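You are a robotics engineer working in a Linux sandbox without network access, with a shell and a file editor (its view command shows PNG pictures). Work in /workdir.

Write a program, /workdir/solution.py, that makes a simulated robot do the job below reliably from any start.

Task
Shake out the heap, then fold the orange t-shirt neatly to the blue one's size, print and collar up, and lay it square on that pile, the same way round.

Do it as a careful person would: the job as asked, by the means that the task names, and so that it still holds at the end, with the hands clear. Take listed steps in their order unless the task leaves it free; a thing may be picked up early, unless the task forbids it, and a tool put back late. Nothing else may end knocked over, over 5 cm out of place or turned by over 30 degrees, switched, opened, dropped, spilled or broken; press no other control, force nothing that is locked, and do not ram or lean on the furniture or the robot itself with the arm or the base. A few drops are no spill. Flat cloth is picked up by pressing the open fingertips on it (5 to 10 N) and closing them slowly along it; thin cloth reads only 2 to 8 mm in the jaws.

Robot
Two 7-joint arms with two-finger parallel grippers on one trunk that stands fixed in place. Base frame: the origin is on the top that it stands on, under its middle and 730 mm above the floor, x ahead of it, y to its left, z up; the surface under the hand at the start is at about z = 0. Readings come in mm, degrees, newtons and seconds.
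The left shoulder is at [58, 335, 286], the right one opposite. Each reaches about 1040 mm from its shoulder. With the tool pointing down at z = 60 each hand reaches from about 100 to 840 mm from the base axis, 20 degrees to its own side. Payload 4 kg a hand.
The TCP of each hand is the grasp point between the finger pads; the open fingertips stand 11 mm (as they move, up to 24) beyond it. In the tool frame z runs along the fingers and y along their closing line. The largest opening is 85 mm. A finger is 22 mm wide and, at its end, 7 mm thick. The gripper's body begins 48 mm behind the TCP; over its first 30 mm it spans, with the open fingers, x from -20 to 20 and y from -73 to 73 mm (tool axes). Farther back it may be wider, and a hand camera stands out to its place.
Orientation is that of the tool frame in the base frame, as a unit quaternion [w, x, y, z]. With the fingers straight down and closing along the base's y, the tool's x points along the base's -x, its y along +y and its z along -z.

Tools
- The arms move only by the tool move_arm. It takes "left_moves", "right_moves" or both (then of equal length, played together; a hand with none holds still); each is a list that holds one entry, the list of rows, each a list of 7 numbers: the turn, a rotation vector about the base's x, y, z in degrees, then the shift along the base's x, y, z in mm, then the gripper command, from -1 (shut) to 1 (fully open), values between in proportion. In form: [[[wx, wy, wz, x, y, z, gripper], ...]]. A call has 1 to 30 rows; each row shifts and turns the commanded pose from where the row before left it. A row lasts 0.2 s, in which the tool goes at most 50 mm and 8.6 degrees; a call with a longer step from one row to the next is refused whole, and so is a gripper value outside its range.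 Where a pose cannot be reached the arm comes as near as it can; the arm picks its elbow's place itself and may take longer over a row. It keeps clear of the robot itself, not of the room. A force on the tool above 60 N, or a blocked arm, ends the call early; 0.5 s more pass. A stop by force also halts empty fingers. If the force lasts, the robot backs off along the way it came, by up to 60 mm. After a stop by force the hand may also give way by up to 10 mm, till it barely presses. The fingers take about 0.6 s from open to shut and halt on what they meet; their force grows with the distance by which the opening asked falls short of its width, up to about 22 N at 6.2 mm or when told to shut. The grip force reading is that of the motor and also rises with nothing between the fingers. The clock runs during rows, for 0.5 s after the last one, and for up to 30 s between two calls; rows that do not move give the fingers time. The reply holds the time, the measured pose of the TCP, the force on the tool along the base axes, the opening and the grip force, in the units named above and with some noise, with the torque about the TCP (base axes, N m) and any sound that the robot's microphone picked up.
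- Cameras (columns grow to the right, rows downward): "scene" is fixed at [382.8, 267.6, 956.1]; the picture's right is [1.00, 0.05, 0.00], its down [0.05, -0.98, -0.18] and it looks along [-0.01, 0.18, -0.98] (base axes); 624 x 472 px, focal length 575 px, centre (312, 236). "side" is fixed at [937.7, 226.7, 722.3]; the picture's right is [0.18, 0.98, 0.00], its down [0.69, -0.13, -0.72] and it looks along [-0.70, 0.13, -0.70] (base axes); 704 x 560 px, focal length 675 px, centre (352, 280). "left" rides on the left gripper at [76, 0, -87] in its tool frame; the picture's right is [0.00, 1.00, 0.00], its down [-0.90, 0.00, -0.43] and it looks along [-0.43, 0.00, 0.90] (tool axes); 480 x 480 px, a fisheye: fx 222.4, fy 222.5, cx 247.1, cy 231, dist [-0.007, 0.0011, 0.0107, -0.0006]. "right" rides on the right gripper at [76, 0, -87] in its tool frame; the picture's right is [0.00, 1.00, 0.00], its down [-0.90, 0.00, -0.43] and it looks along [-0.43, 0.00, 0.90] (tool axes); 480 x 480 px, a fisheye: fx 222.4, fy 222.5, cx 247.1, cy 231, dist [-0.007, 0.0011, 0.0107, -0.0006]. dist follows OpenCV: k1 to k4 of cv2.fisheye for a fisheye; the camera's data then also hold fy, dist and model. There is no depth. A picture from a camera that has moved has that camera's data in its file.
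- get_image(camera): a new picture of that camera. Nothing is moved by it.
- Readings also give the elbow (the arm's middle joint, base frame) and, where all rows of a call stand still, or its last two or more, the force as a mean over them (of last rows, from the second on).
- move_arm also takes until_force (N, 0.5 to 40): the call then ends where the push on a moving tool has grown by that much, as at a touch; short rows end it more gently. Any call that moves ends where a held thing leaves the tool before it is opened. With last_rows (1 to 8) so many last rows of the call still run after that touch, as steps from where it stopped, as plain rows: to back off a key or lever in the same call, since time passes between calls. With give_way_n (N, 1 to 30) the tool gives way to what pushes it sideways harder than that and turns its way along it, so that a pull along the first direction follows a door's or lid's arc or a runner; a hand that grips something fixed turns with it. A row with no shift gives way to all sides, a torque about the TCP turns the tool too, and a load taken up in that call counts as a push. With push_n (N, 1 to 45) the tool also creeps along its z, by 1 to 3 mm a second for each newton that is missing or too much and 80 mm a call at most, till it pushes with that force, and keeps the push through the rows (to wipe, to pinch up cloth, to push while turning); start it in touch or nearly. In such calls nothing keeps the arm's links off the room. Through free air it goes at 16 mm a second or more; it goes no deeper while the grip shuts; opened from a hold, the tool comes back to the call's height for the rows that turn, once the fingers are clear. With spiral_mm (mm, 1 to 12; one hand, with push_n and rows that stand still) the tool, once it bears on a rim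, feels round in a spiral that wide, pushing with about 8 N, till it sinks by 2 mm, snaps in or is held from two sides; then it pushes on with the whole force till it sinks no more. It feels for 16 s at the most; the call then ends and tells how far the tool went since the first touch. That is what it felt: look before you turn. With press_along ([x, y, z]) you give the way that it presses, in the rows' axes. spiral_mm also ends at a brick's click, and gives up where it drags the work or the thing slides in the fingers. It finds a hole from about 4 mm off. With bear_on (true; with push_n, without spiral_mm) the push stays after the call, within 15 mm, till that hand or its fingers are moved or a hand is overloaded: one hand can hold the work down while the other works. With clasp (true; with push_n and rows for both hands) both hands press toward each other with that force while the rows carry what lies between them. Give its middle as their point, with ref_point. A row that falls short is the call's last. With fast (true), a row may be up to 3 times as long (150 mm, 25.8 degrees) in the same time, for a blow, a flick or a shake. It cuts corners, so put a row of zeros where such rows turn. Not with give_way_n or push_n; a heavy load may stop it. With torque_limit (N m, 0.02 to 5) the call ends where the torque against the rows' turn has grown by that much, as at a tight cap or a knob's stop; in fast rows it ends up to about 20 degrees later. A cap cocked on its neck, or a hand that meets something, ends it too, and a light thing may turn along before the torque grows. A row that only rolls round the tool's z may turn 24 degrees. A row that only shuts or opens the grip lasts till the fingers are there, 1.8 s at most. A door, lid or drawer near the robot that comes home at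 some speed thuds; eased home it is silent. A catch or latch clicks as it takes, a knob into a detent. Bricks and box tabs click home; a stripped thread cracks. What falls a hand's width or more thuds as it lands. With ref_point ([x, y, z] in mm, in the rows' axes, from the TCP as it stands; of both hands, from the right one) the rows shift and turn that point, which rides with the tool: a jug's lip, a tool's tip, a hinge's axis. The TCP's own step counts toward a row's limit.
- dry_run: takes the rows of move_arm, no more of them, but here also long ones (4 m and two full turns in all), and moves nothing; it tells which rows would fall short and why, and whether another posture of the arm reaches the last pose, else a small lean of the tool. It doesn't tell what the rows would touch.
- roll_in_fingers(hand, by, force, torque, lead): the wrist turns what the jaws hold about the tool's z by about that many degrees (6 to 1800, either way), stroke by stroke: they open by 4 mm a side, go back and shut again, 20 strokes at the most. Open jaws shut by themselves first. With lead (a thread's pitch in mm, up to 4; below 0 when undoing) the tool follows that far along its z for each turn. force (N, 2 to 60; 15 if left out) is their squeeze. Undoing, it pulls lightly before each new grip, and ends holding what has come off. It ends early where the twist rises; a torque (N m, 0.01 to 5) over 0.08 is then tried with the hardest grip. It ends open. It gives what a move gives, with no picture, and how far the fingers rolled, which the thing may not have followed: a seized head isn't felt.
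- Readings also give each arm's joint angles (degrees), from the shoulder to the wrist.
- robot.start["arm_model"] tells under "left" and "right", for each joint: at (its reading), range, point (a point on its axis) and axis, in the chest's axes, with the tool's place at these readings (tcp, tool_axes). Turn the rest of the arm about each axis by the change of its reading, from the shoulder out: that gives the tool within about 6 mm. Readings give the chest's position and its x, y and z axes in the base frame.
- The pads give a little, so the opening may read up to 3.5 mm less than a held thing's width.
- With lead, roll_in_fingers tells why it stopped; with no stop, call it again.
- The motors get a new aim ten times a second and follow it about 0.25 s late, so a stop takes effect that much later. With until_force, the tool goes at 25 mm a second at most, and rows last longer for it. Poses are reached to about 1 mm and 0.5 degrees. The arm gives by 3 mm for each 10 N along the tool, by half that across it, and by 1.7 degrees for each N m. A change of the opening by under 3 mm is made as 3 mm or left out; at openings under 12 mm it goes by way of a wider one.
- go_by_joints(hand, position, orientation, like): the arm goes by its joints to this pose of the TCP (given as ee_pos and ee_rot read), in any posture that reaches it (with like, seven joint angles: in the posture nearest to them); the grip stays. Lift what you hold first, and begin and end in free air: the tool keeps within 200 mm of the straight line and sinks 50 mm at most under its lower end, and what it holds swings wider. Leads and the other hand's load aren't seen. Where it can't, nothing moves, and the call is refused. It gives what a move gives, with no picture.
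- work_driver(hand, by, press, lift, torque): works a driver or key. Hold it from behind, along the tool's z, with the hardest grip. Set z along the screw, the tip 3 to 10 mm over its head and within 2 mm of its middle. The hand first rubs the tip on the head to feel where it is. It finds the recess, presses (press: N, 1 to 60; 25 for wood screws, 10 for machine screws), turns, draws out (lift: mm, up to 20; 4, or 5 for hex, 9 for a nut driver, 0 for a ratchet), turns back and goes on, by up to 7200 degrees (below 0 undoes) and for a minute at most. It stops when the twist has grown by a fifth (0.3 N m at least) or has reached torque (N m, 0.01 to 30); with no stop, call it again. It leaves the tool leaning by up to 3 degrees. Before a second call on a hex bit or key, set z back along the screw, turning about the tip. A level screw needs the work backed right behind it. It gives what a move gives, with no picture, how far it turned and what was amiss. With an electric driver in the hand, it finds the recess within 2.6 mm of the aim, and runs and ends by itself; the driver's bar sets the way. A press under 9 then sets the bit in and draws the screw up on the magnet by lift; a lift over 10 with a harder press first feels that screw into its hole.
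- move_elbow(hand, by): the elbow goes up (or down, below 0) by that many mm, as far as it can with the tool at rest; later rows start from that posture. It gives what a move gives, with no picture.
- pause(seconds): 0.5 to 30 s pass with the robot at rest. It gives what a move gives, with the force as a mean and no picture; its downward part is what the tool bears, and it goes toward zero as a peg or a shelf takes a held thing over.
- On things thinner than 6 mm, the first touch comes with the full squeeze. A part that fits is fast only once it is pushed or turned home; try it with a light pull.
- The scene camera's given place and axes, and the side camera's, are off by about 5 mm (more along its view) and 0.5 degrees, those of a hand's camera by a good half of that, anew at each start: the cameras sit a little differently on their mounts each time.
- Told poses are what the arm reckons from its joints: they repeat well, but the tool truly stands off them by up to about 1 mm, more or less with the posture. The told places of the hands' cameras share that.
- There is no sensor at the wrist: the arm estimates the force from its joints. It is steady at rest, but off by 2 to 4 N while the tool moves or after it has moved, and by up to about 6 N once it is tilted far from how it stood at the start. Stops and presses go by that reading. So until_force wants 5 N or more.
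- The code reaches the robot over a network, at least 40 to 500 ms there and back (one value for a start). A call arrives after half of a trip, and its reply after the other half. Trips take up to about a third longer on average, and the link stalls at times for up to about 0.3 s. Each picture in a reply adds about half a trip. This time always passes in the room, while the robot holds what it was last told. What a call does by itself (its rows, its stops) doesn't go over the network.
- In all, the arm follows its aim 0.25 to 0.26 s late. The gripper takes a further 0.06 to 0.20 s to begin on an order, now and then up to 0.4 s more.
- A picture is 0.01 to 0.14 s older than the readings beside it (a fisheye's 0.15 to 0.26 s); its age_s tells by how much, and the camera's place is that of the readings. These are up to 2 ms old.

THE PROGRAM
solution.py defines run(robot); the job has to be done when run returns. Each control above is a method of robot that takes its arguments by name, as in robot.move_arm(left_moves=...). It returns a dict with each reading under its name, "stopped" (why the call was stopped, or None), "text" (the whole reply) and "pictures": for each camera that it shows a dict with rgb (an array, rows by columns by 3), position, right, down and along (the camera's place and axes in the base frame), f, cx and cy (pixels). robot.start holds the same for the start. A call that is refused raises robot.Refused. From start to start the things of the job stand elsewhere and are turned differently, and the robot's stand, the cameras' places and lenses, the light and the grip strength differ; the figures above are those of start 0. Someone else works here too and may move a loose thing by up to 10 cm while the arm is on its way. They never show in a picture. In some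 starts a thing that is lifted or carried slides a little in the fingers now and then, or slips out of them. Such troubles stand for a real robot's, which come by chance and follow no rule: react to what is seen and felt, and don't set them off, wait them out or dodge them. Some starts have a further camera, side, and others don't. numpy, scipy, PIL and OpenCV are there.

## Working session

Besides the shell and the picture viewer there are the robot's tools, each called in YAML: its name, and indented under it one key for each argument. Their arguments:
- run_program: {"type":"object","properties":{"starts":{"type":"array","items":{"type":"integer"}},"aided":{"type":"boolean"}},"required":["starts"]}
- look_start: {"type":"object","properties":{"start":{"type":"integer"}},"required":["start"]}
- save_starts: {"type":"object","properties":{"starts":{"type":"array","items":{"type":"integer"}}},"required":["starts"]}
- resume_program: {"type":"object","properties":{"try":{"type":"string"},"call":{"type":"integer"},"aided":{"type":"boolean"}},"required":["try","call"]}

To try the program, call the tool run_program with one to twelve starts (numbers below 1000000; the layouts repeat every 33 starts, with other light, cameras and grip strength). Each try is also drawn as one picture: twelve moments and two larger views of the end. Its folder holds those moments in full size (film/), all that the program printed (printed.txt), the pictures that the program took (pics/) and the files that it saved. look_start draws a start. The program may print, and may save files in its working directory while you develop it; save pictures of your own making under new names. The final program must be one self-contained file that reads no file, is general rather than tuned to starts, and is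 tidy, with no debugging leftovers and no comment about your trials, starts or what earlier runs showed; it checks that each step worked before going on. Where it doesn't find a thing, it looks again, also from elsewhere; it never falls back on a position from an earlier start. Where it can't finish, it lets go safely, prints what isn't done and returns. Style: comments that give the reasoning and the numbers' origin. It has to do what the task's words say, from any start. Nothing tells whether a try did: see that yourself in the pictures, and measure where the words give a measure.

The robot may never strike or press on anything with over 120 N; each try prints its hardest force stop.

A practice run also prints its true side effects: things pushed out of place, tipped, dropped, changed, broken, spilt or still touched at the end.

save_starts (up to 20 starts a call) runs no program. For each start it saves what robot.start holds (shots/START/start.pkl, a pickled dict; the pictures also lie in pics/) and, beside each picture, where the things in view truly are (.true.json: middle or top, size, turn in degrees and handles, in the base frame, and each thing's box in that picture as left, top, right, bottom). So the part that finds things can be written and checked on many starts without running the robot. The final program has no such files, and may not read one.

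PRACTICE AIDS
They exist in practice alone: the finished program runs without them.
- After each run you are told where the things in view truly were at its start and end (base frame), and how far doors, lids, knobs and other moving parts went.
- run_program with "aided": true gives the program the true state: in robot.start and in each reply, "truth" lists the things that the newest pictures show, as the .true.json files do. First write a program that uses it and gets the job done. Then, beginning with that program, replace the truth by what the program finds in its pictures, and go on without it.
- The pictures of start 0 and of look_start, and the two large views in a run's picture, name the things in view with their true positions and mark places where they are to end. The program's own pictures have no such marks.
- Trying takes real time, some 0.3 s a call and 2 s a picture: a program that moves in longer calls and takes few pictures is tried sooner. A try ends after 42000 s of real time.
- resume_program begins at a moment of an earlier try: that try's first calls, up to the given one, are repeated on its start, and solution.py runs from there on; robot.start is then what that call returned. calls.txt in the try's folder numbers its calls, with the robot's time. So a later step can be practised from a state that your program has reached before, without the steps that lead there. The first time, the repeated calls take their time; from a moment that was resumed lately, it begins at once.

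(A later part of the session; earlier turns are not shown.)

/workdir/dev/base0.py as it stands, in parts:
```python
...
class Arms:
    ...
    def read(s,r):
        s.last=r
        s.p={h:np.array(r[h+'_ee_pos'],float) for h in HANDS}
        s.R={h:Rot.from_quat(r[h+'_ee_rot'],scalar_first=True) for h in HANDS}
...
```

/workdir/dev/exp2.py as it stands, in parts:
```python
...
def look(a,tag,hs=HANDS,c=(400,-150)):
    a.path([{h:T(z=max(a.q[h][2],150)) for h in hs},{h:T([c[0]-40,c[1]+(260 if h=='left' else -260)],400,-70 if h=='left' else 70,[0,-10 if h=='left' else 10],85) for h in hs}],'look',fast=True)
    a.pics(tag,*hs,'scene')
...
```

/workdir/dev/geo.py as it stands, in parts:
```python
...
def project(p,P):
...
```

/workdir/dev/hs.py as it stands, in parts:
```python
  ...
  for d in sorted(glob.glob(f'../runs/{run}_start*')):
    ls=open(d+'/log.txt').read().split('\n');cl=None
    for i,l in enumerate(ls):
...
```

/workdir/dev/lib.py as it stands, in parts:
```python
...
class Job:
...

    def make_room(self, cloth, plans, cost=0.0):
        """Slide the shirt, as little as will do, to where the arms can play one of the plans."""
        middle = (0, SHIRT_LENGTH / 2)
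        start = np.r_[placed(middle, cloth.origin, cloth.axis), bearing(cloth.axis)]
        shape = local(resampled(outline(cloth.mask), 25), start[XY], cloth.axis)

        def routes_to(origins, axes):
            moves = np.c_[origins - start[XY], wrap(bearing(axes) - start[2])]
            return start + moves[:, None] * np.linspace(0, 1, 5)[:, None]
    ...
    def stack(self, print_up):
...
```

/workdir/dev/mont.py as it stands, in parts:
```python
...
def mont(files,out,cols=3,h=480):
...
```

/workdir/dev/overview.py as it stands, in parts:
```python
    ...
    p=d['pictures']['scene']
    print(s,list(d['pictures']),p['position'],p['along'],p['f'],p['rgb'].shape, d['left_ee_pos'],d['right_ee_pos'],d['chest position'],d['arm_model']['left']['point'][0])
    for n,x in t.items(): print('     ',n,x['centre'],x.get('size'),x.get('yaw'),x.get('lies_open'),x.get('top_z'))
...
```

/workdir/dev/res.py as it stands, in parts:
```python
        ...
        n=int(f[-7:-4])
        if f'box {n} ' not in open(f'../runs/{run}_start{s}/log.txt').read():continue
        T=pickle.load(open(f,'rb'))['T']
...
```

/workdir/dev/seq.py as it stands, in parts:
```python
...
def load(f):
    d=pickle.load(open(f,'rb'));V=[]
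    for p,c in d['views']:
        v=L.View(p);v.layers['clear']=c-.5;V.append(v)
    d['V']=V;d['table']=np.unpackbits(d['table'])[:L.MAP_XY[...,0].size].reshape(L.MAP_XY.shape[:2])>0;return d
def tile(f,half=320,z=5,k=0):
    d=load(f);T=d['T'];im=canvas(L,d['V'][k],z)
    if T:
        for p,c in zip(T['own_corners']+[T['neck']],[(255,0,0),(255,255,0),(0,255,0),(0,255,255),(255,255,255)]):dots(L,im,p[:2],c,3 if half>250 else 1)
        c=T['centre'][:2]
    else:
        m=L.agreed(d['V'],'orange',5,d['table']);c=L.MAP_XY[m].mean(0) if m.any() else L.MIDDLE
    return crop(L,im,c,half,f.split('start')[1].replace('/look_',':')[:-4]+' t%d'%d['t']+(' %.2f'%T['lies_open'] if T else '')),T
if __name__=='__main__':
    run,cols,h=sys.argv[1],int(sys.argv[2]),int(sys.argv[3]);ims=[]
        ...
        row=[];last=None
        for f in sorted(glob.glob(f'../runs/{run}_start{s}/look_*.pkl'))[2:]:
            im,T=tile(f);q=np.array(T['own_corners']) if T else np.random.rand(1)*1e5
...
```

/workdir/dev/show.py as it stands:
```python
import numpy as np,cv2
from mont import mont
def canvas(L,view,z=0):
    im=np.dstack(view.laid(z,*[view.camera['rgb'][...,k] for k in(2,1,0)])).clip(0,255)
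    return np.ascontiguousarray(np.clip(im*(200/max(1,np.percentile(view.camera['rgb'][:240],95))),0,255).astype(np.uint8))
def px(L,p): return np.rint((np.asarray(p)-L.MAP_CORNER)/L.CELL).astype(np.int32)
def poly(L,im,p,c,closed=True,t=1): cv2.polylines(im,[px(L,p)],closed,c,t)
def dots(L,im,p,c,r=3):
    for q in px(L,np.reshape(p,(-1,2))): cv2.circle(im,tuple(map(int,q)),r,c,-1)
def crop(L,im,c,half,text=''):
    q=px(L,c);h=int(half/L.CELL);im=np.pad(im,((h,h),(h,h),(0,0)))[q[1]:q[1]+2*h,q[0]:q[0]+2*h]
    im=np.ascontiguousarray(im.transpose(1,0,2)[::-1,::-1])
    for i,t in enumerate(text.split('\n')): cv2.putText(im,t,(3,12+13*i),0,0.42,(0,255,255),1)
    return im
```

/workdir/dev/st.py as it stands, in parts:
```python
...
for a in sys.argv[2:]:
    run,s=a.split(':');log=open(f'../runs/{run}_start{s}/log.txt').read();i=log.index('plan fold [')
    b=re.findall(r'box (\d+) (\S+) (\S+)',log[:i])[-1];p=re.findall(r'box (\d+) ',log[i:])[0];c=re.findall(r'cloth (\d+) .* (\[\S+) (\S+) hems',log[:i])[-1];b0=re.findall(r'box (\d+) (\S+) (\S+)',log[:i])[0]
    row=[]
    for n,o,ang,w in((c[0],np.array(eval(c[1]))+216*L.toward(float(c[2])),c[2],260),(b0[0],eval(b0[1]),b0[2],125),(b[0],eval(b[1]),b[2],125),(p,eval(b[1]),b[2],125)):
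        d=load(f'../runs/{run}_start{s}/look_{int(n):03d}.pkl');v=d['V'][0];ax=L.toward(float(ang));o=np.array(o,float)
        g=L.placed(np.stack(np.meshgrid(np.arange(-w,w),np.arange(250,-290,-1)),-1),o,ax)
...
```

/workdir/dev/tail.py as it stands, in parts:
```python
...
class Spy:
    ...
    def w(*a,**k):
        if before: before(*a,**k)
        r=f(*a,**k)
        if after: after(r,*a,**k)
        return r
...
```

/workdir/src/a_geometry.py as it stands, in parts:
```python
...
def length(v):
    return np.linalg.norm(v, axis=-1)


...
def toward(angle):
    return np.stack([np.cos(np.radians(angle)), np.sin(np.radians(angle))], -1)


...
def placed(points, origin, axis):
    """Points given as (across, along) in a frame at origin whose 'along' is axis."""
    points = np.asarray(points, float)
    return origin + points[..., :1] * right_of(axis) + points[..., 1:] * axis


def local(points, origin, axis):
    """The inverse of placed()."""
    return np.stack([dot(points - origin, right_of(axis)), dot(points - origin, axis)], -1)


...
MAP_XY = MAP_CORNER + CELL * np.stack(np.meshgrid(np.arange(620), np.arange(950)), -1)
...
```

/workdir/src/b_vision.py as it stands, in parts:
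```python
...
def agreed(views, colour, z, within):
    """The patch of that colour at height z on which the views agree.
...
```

View /workdir/dev/m.png

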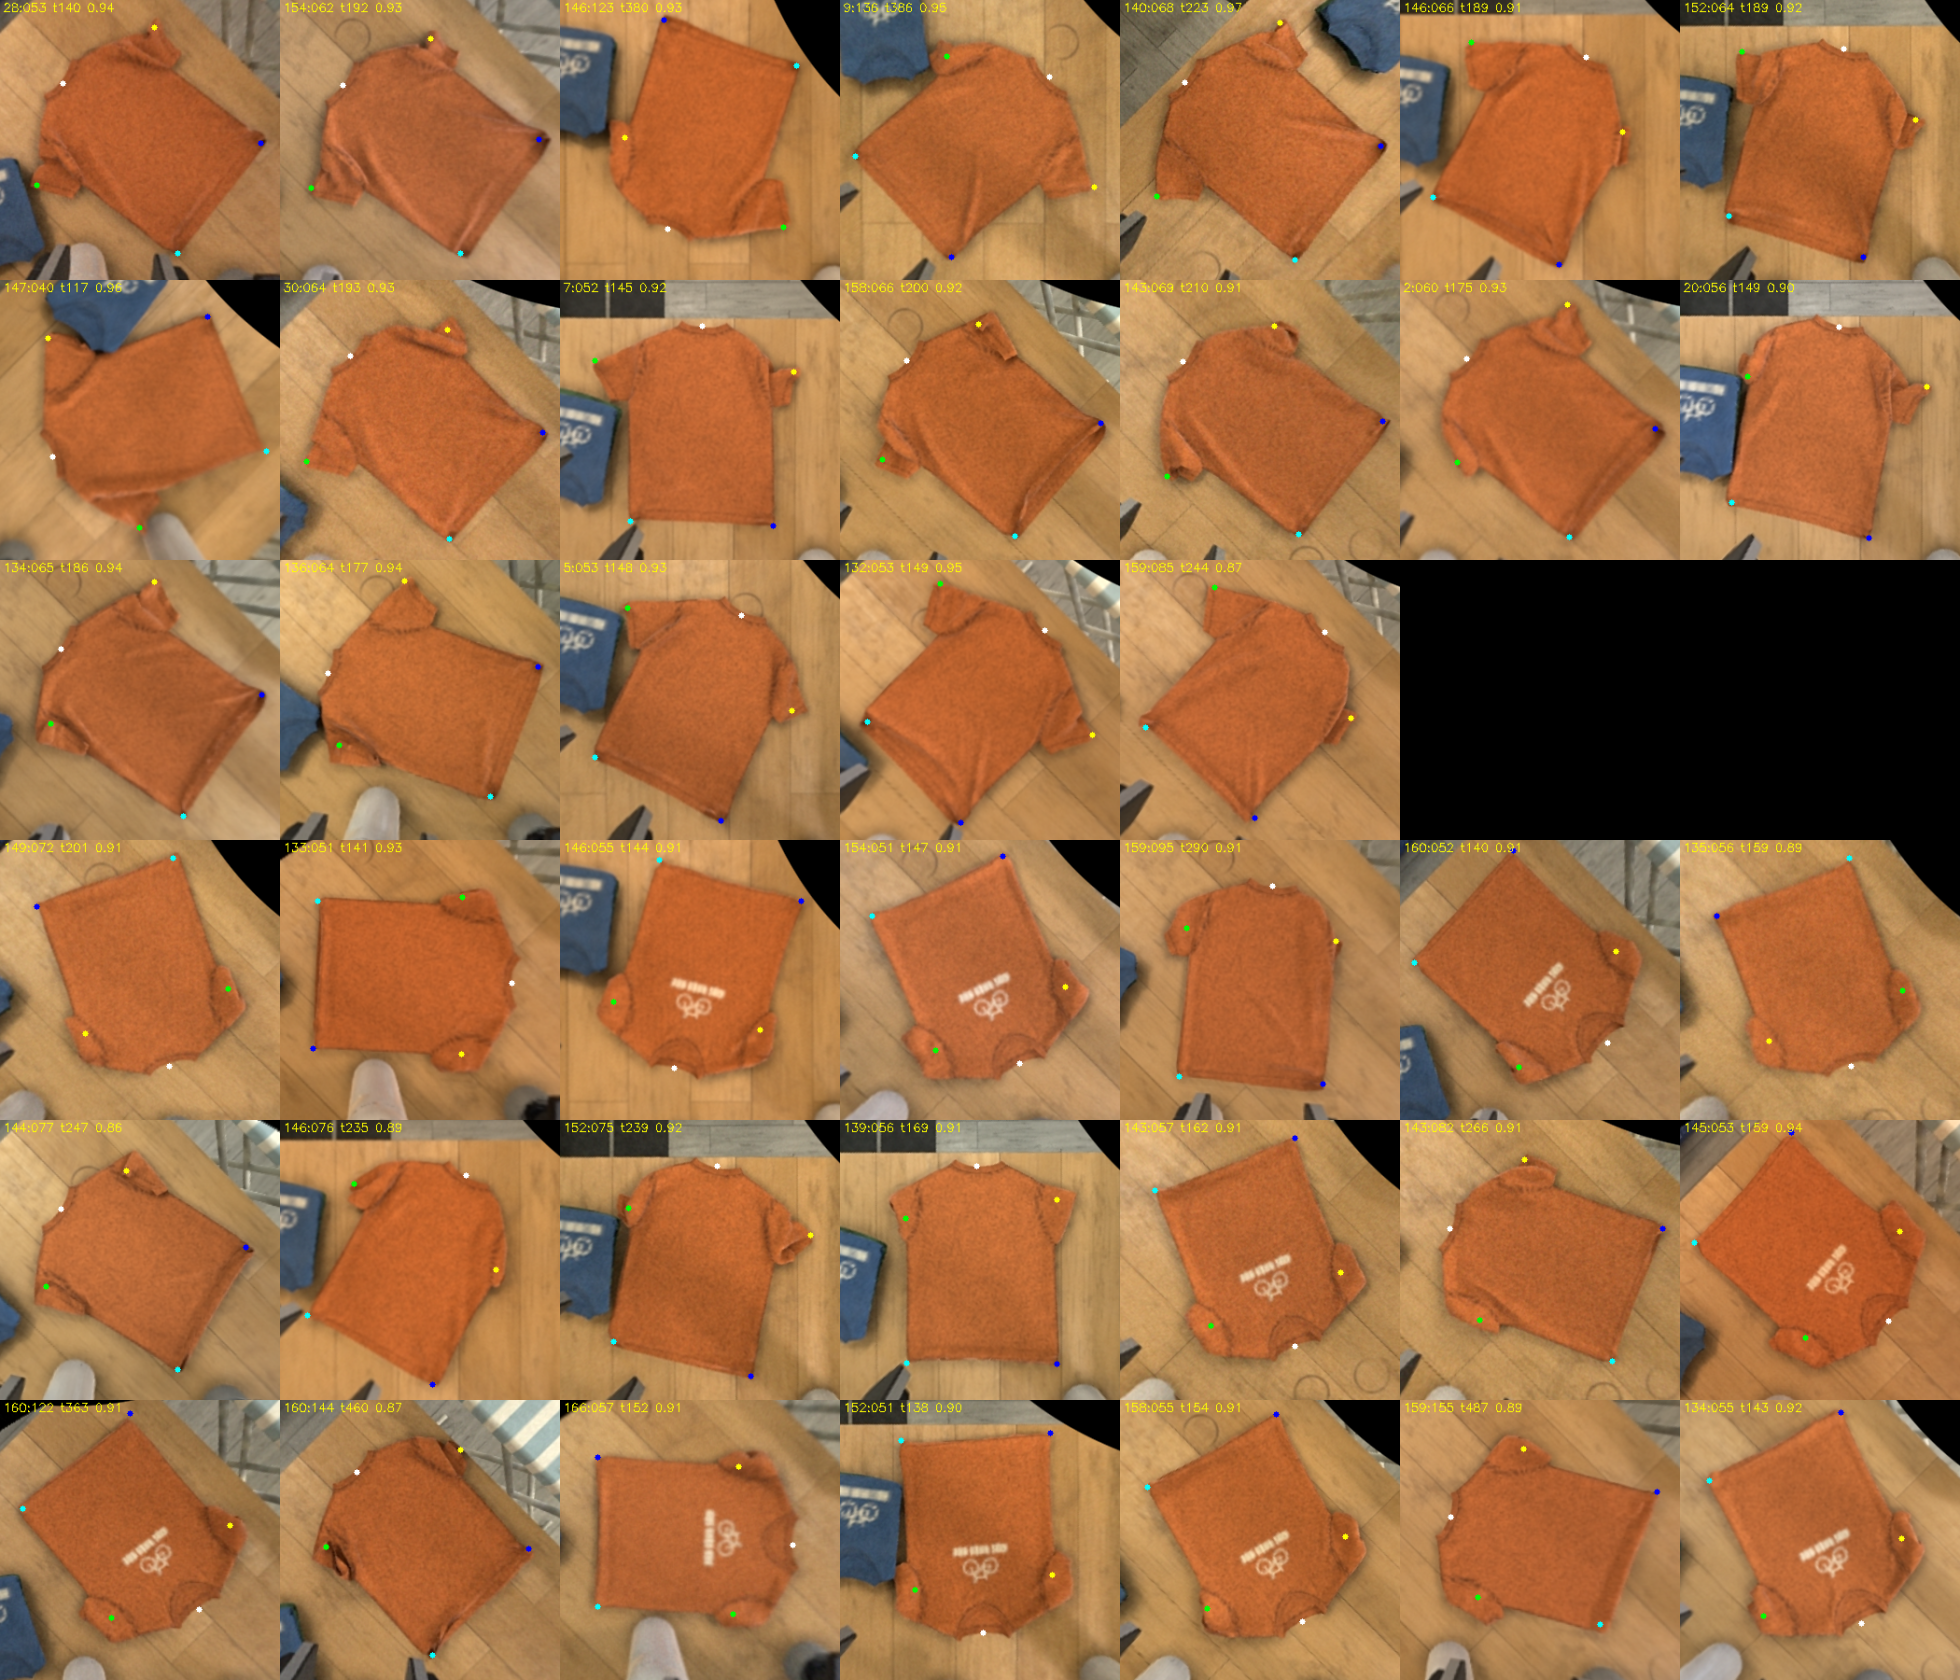

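```bash
cd /workdir/dev; export OMP_NUM_THREADS=1; cat > cr.py <<'E'
import sys,glob,re,pickle,numpy as np
from seq import *
AL=(20,80,150,220,280,330,370)
for a in sys.argv[1:]:
  for d in sorted(glob.glob(f'../runs/{a}_start*')):
    log=open(d+'/log.txt').read()
    if 'plan fold_side' not in log: continue
    i=log.index('plan fold_side');c=re.findall(r'cloth (\d+) .* (\[\S+) (\S+) hems',log[:i])[-1];o=np.array(eval(c[1]),float);ax=L.toward(float(c[2]))
    j=min([k for k in(log.find('plan fold [',i),log.find('plan make_room',i),len(log)) if k>0]);n1=int(re.findall(r'\n(\d+) ',log[:j])[-1]);n0=int(c[0])
    if 'make_room' in log[log.index('cloth '+c[0]):i]: continue
    print(d.split('start')[1])
    for f in sorted(glob.glob(d+'/look_*.pkl')):
        n=int(f[-7:-4])
        if not n0<=n<=n1: continue
        D=load(f);m=L.agreed(D['V'],'orange',4 if n==n0 else 8,D['table']);s,t=L.local(L.MAP_XY[m],o,ax).T
        txt=''
        for sg in(1,-1):
            txt+=' | '+' '.join('%3.0f'%(np.max(sg*s[abs(t-x)<5])+1 if (abs(t-x)<5).any() else 0) for x in AL)
        g=re.findall(r'make_fold.pinch .*?\| (\[\S+\]) z(\S+) .*? w(\S+) \| (\[\S+\]) z(\S+) .*? w(\S+)',log[log.find('\n%d '%n):].split('find_orange.look')[0])
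        pin=''
        if g:
            g=g[0];pin=' '.join('%s w%s'%(np.rint(L.local(np.array(eval(g[k]),float),o,ax)).astype(int),g[k+2]) for k in(0,3) if float(g[k+1])<60)
        print('  ',n,txt,'| len %.0f..%.0f'%(t.min(),t.max()),pin)
E
python3 cr.py 010 011
```

```text
132
   53  | 170 158 154 156 204 230 171 | 149 157 158 161 221 247 188 | len -5..437 
   61  |  90  90  95  93  94  94  94 | 143 152 154 156 220 246 180 | len 1..436 
   69  |  88  90  95  93  92  96  94 | 115 124  94  95  96  99  99 | len 2..435 
133
   51  | 162 161 163 165 200 201 181 | 163 161 161 160 180 192 187 | len -0..435 
   60  | 158 157 161 162 198 199 173 |  83  83  83  82  80  80  81 | len -7..433 
   69  | 135 125  89  85  82  83  83 |  83  85  83  82  82  82  81 | len -7..433 
134
   65  | 165 157 160 161 212 241 180 | 158 159 158 157 176 189 189 | len -4..435 
   75  |  87  90  95  94  92  93  95 | 152 154 154 153 173 187 193 | len -6..428 
135
   56  | 163 156 157 159 186 192 157 | 159 159 159 158 182 189 179 | len 2..431 
   65  | 158 154 154 157 184 190 151 |  82  84  84  82  83  82  83 | len -4..427 
   73  | 140 132  94  81  79  77  77 |  83  84  84  82  83  82  84 | len -4..427 
136
   64  | 165 160 157 159 209 238 193 | 152 154 157 157 174 189 193 | len -4..440 
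138
   42  | 165 167 164 162 193 189 181 | 160 163 165 164 193 201 186 | len -2..434 
   50  |  88  89  88  87  84  84  83 | 152 155 158 160 190 199 178 | len -4..434 
   59  |  86  88  88  85  83  82  82 | 105 143 112  87  82  83  83 | len -2..434 
140
   68  | 160 151 154 159 209 229 177 | 159 160 157 155 215 232 182 | len -3..435 
   77  |  88  86  84  91  90  91  91 | 153 154 152 152 216 225 175 | len -4..432 
144
   77  | 152 158 160 161 182 195 157 | 160 156 156 155 176 191 168 | len 6..423 
   85  | 149 158 159 160 182 195 150 | 112 139 110  99  97  95  93 | len 14..421 
   93  | 149 158 159 160 180 195 150 |  85  96 100 101  98  96  93 | len -8..421 
151
   77  | 147 147 150 153 177 208 192 | 140 142 149 156 173 188 176 | len -6..438 
   86  |  82  91  94  92  91  92  92 | 134 139 148 154 171 187 172 | len -6..432 
152
   75  | 168 160 160 160 206 223 165 | 154 163 163 162 189 198 159 | len -3..437 
   84  | 159 158 158 159 206 221 164 |  94  97  97  94  94  92  91 | len -2..433 
   93  | 146 125  99  94  93  93  93 |  93  98  97  94  94  92  92 | len -2..433 
158
   66  | 163 152 155 158 175 194 179 | 152 158 156 153 200 216 160 | len -4..438 
   74  | 157 152 155 157 175 192 167 |  87  91  93  93  93  91  93 | len -6..433 
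137
   63  | 171 160 161 162 190 202 160 | 158 159 164 165 188 184 179 | len 0..427 
139
   56  | 169 165 161 157 177 195 197 | 163 161 161 161 179 195 187 | len -4..434 
   65  | 163 161 159 157 177 193 193 |  87  89  89  85  85  83  83 | len -4..432 
   74  | 157 149 113  89  85  81  79 |  85  89  89  85  85  83  83 | len -2..432 
141
   119  | 161 163 163 162 181 196 182 | 156 163 165 166 194 197 189 | len -0..433 
   128  | 161 162 162 161 179 193 182 |  85  93  96  98  97  98  99 | len -4..432 
143
   82  | 162 160 159 159 201 201 150 | 158 160 158 157 184 184 178 | len -3..436 
   90  |  91  90  93  92  88  89  87 | 153 154 154 154 182 182 174 | len -5..431 
   98  |  90  90  93  93  88  90  88 | 126 139 111  89  87  87  87 | len -5..431 
145
   75  | 155 158 160 158 174 192 193 | 157 156 154 151 185 197 181 | len -3..437 
   83  |  88  93  98  97  94  95  95 | 153 153 152 148 184 195 176 | len -6..433 
   92  |  88  93  98  99  95  95  94 | 122 117 105  93  87  85  84 | len -6..432 
149
   72  | 160 162 161 162 185 182 166 | 163 163 162 162 185 192 186 | len -0..433 
   81  | 151 155 155 158 181 179 157 |  92  92  93  93  92  93  94 | len -6..431 
   89  | 146 129  98  92  89  89  85 |  92  91  93  93  93  92  93 | len -7..431 
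154
   62  | 163 154 154 158 196 202 150 | 155 159 158 158 209 231 179 | len -4..439 
   70  | 159 152 152 156 193 199 147 |  95  99 100 101 102 102 106 | len -5..437 
166
   129  | 163 162 160 159 192 193 163 | 157 158 160 159 204 189 184 | len -3..433 
   137  | 157 158 156 157 190 193 155 |  87  90  92  93  92  93  92 | len -3..433 
   146  | 143 128  86  83  80  79  79 |  89  90  92  93  92  93  92 | len -1..433 
```

```bash
cd /workdir/dev; export OMP_NUM_THREADS=1; cat > pk.py <<'E'
# pk.py cols h run:start:look[:z] ... : packet in its own frame, at 0.7 mm a pixel
import sys,glob,re,cv2
from seq import *
def view(run,s,n,z=20,w=150):
    d=load(f'../runs/{run}_start{s}/look_{int(n):03d}.pkl');log=open(f'../runs/{run}_start{s}/log.txt').read()
    b=re.findall(r'box %d (\S+) (\S+) (.*)'%int(n),log)[-1];o=np.array(eval(b[0]),float);ax=L.toward(float(b[1]))
    v=min(d['V'],key=lambda v:L.length(np.array(v.camera['position'][:2])-o))
    g=L.placed(np.stack(np.meshgrid(np.arange(-w,w,.5),np.arange(w,-w,-.5)),-1),o,ax)
    im=cv2.remap(np.asarray(v.camera['rgb'],np.uint8)[...,::-1],v.project(np.dstack([g,g[...,0]*0+z]))[0].astype(np.float32),None,cv2.INTER_CUBIC)
    im=np.clip(im*(215/np.percentile(im,97)),0,255).astype(np.uint8)
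    for x in(-94,94):im[::8,2*(w+x)]=255
    for x in(-114,114):im[2*(w+x),::8]=255
    if d['T']:
        for q,col in zip(d['T']['own_corners']+[d['T']['neck']],[(255,0,0),(255,255,0),(0,255,0),(0,255,255),(255,255,255)]):
            u=L.local(np.array(q[:2]),o,ax);cv2.circle(im,(int(2*(w+u[0])),int(2*(w-u[1]))),5,col,-1)
    cv2.putText(im,f'{s}:{n} {b[2]}',(3,20),0,.7,(0,255,255),2);return im
if __name__=='__main__':
    mont([view(*a.split(':')[:3],*map(int,a.split(':')[3:])) for a in sys.argv[3:]],'m.png',int(sys.argv[1]),int(sys.argv[2]))
E
python3 pk.py 4 480 010:132:98 010:140:97 010:152:112 010:138:79 011:137:96 011:139:101 011:147:83 011:141:153 011:137:126:60 011:139:131:60 011:147:116:60 011:154:121:60
```

```text
(no output)
```

View /workdir/dev/m.png

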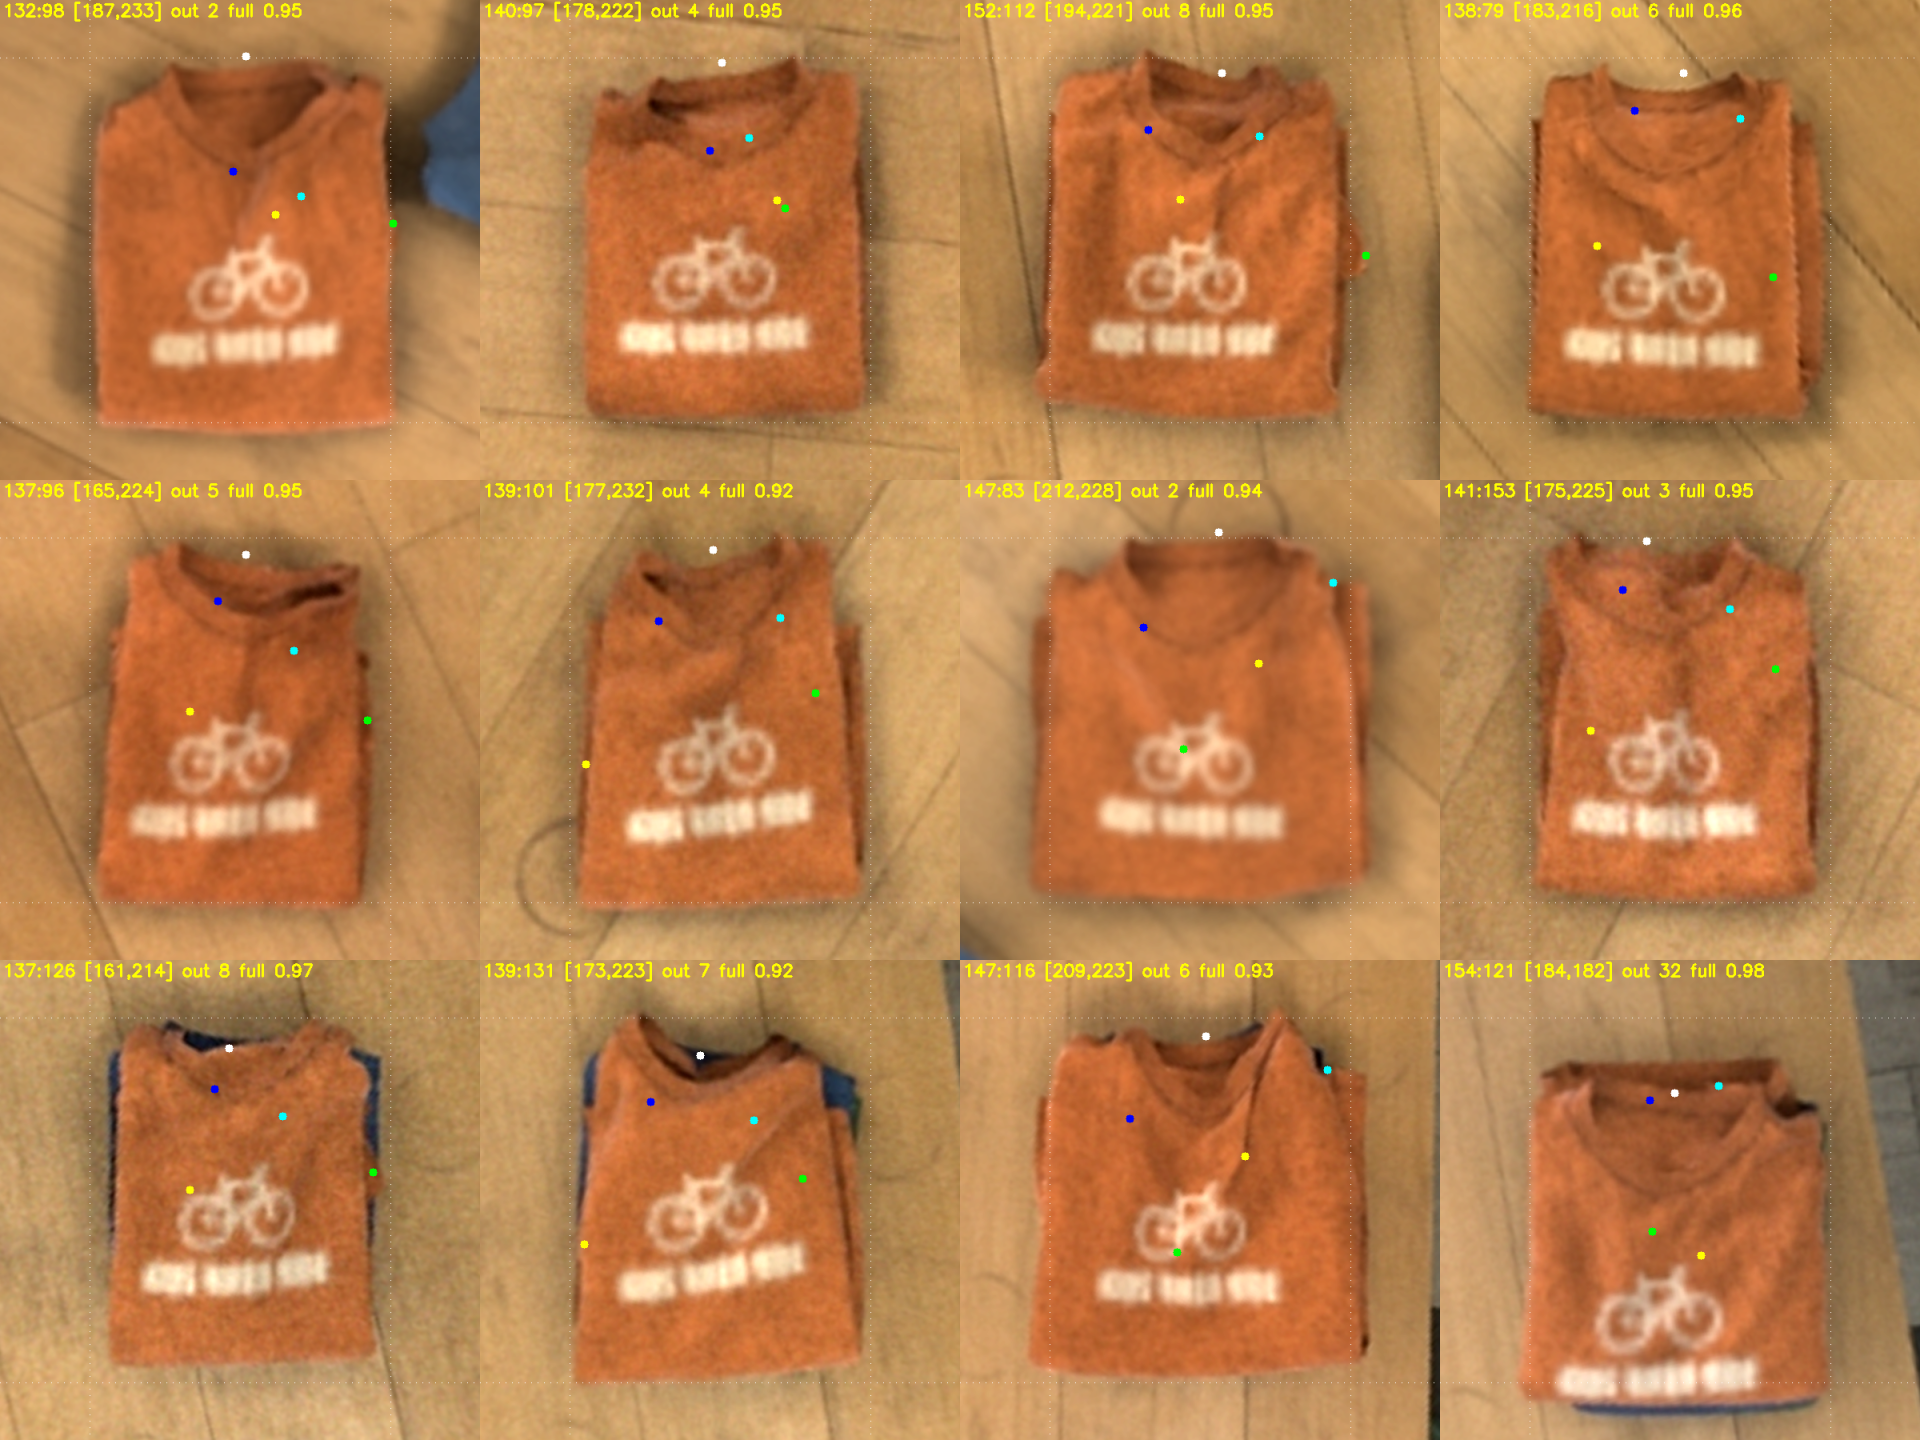

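```bash
cd /workdir/dev; export OMP_NUM_THREADS=1; python3 pk.py 4 440 011:143:117 011:145:110 011:149:107 011:154:90 011:143:148:60 011:145:142:60 011:149:138:60 011:154:121:60 011:143:155:60 011:145:149:60 011:149:145:60 011:154:128:60
```

```text
Traceback (most recent call last):
  File "/workdir/dev/pk.py", line 18, in <module>
    mont([view(*a.split(':')[:3],*map(int,a.split(':')[3:])) for a in sys.argv[3:]],'m.png',int(sys.argv[1]),int(sys.argv[2]))
          ~~~~^^^^^^^^^^^^^^^^^^^^^^^^^^^^^^^^^^^^^^^^^^^^^^
  File "/workdir/dev/pk.py", line 6, in view
    b=re.findall(r'box %d (\S+) (\S+) (.*)'%int(n),log)[-1];o=np.array(eval(b[0]),float);ax=L.toward(float(b[1]))
      ~~~~~~~~~~~~~~~~~~~~~~~~~~~~~~~~~~~~~~~~~~~~~~~~~^^^^
IndexError: list index out of range
```

View /workdir/dev/m.png

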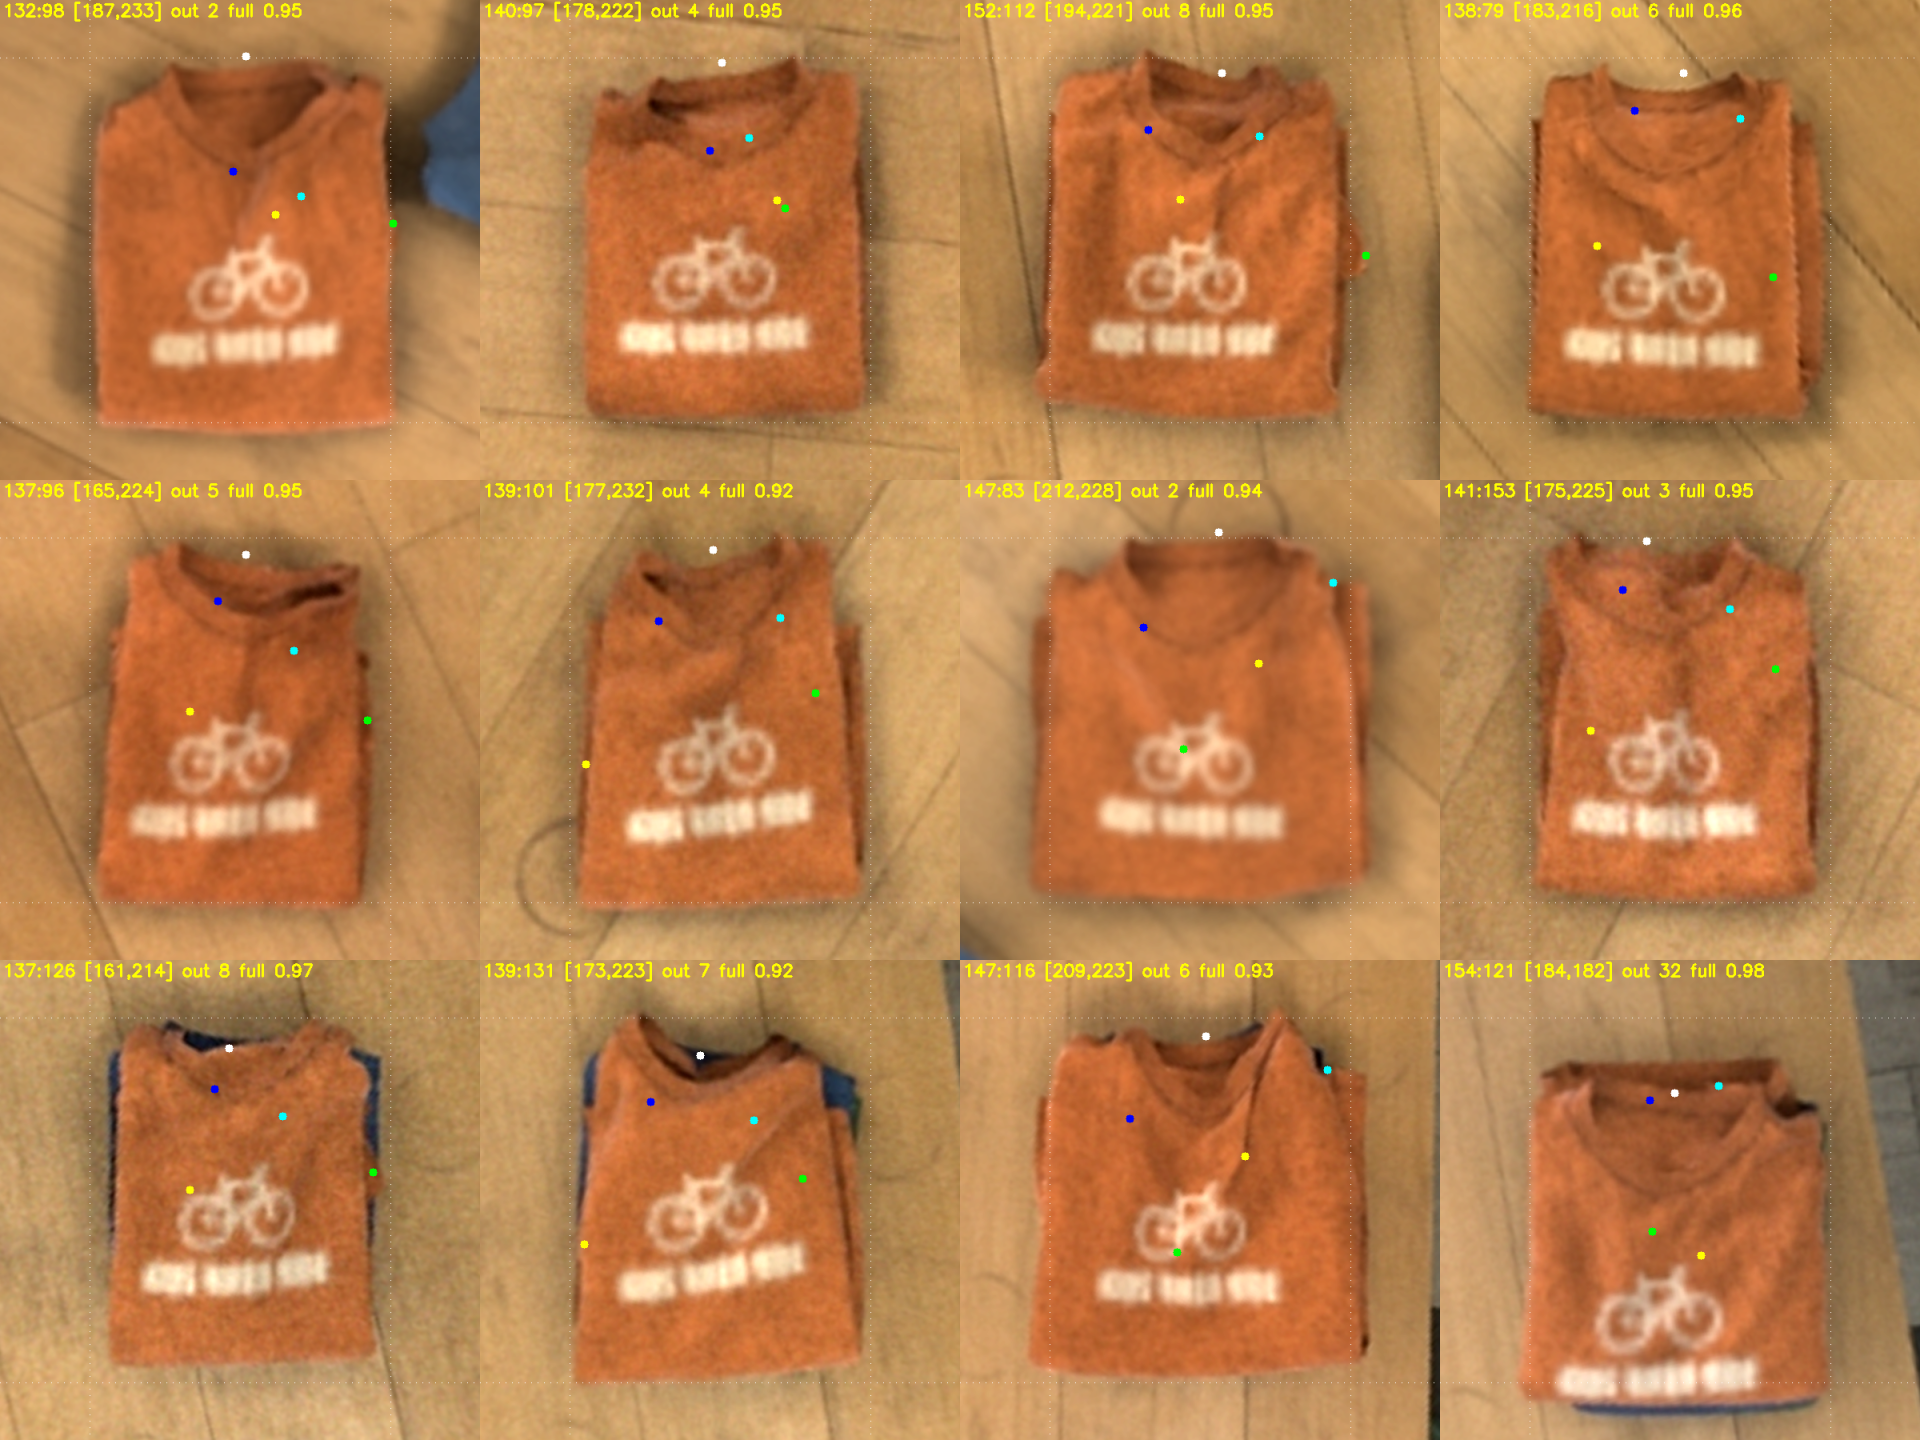

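```bash
cd /workdir/dev; export OMP_NUM_THREADS=1; python3 - <<'E'
s=open('pk.py').read()
s=s.replace("""b=re.findall(r'box %d (\\S+) (\\S+) (.*)'%int(n),log)[-1];o=np.array(eval(b[0]),float);ax=L.toward(float(b[1]))""",
"""b=min(re.findall(r'box (\\d+) (\\S+) (\\S+) (.*)',log)[::-1],key=lambda b:abs(int(b[0])-int(n)))[1:];o=np.array(eval(b[0]),float);ax=L.toward(float(b[1]))
    if z>40 and d['B']: o=np.array(d['B']['centre'][:2]);ax=L.toward(d['B']['yaw']+90)""")
open('pk.py','w').write(s)
E
python3 pk.py 4 400 011:143:117 011:145:110 011:149:107 011:154:90 011:143:148:60 011:145:142:60 011:149:138:60 011:154:121:60 011:143:155:60 011:145:149:60 011:149:145:60 011:154:128:60
```

```text
(no output)
```

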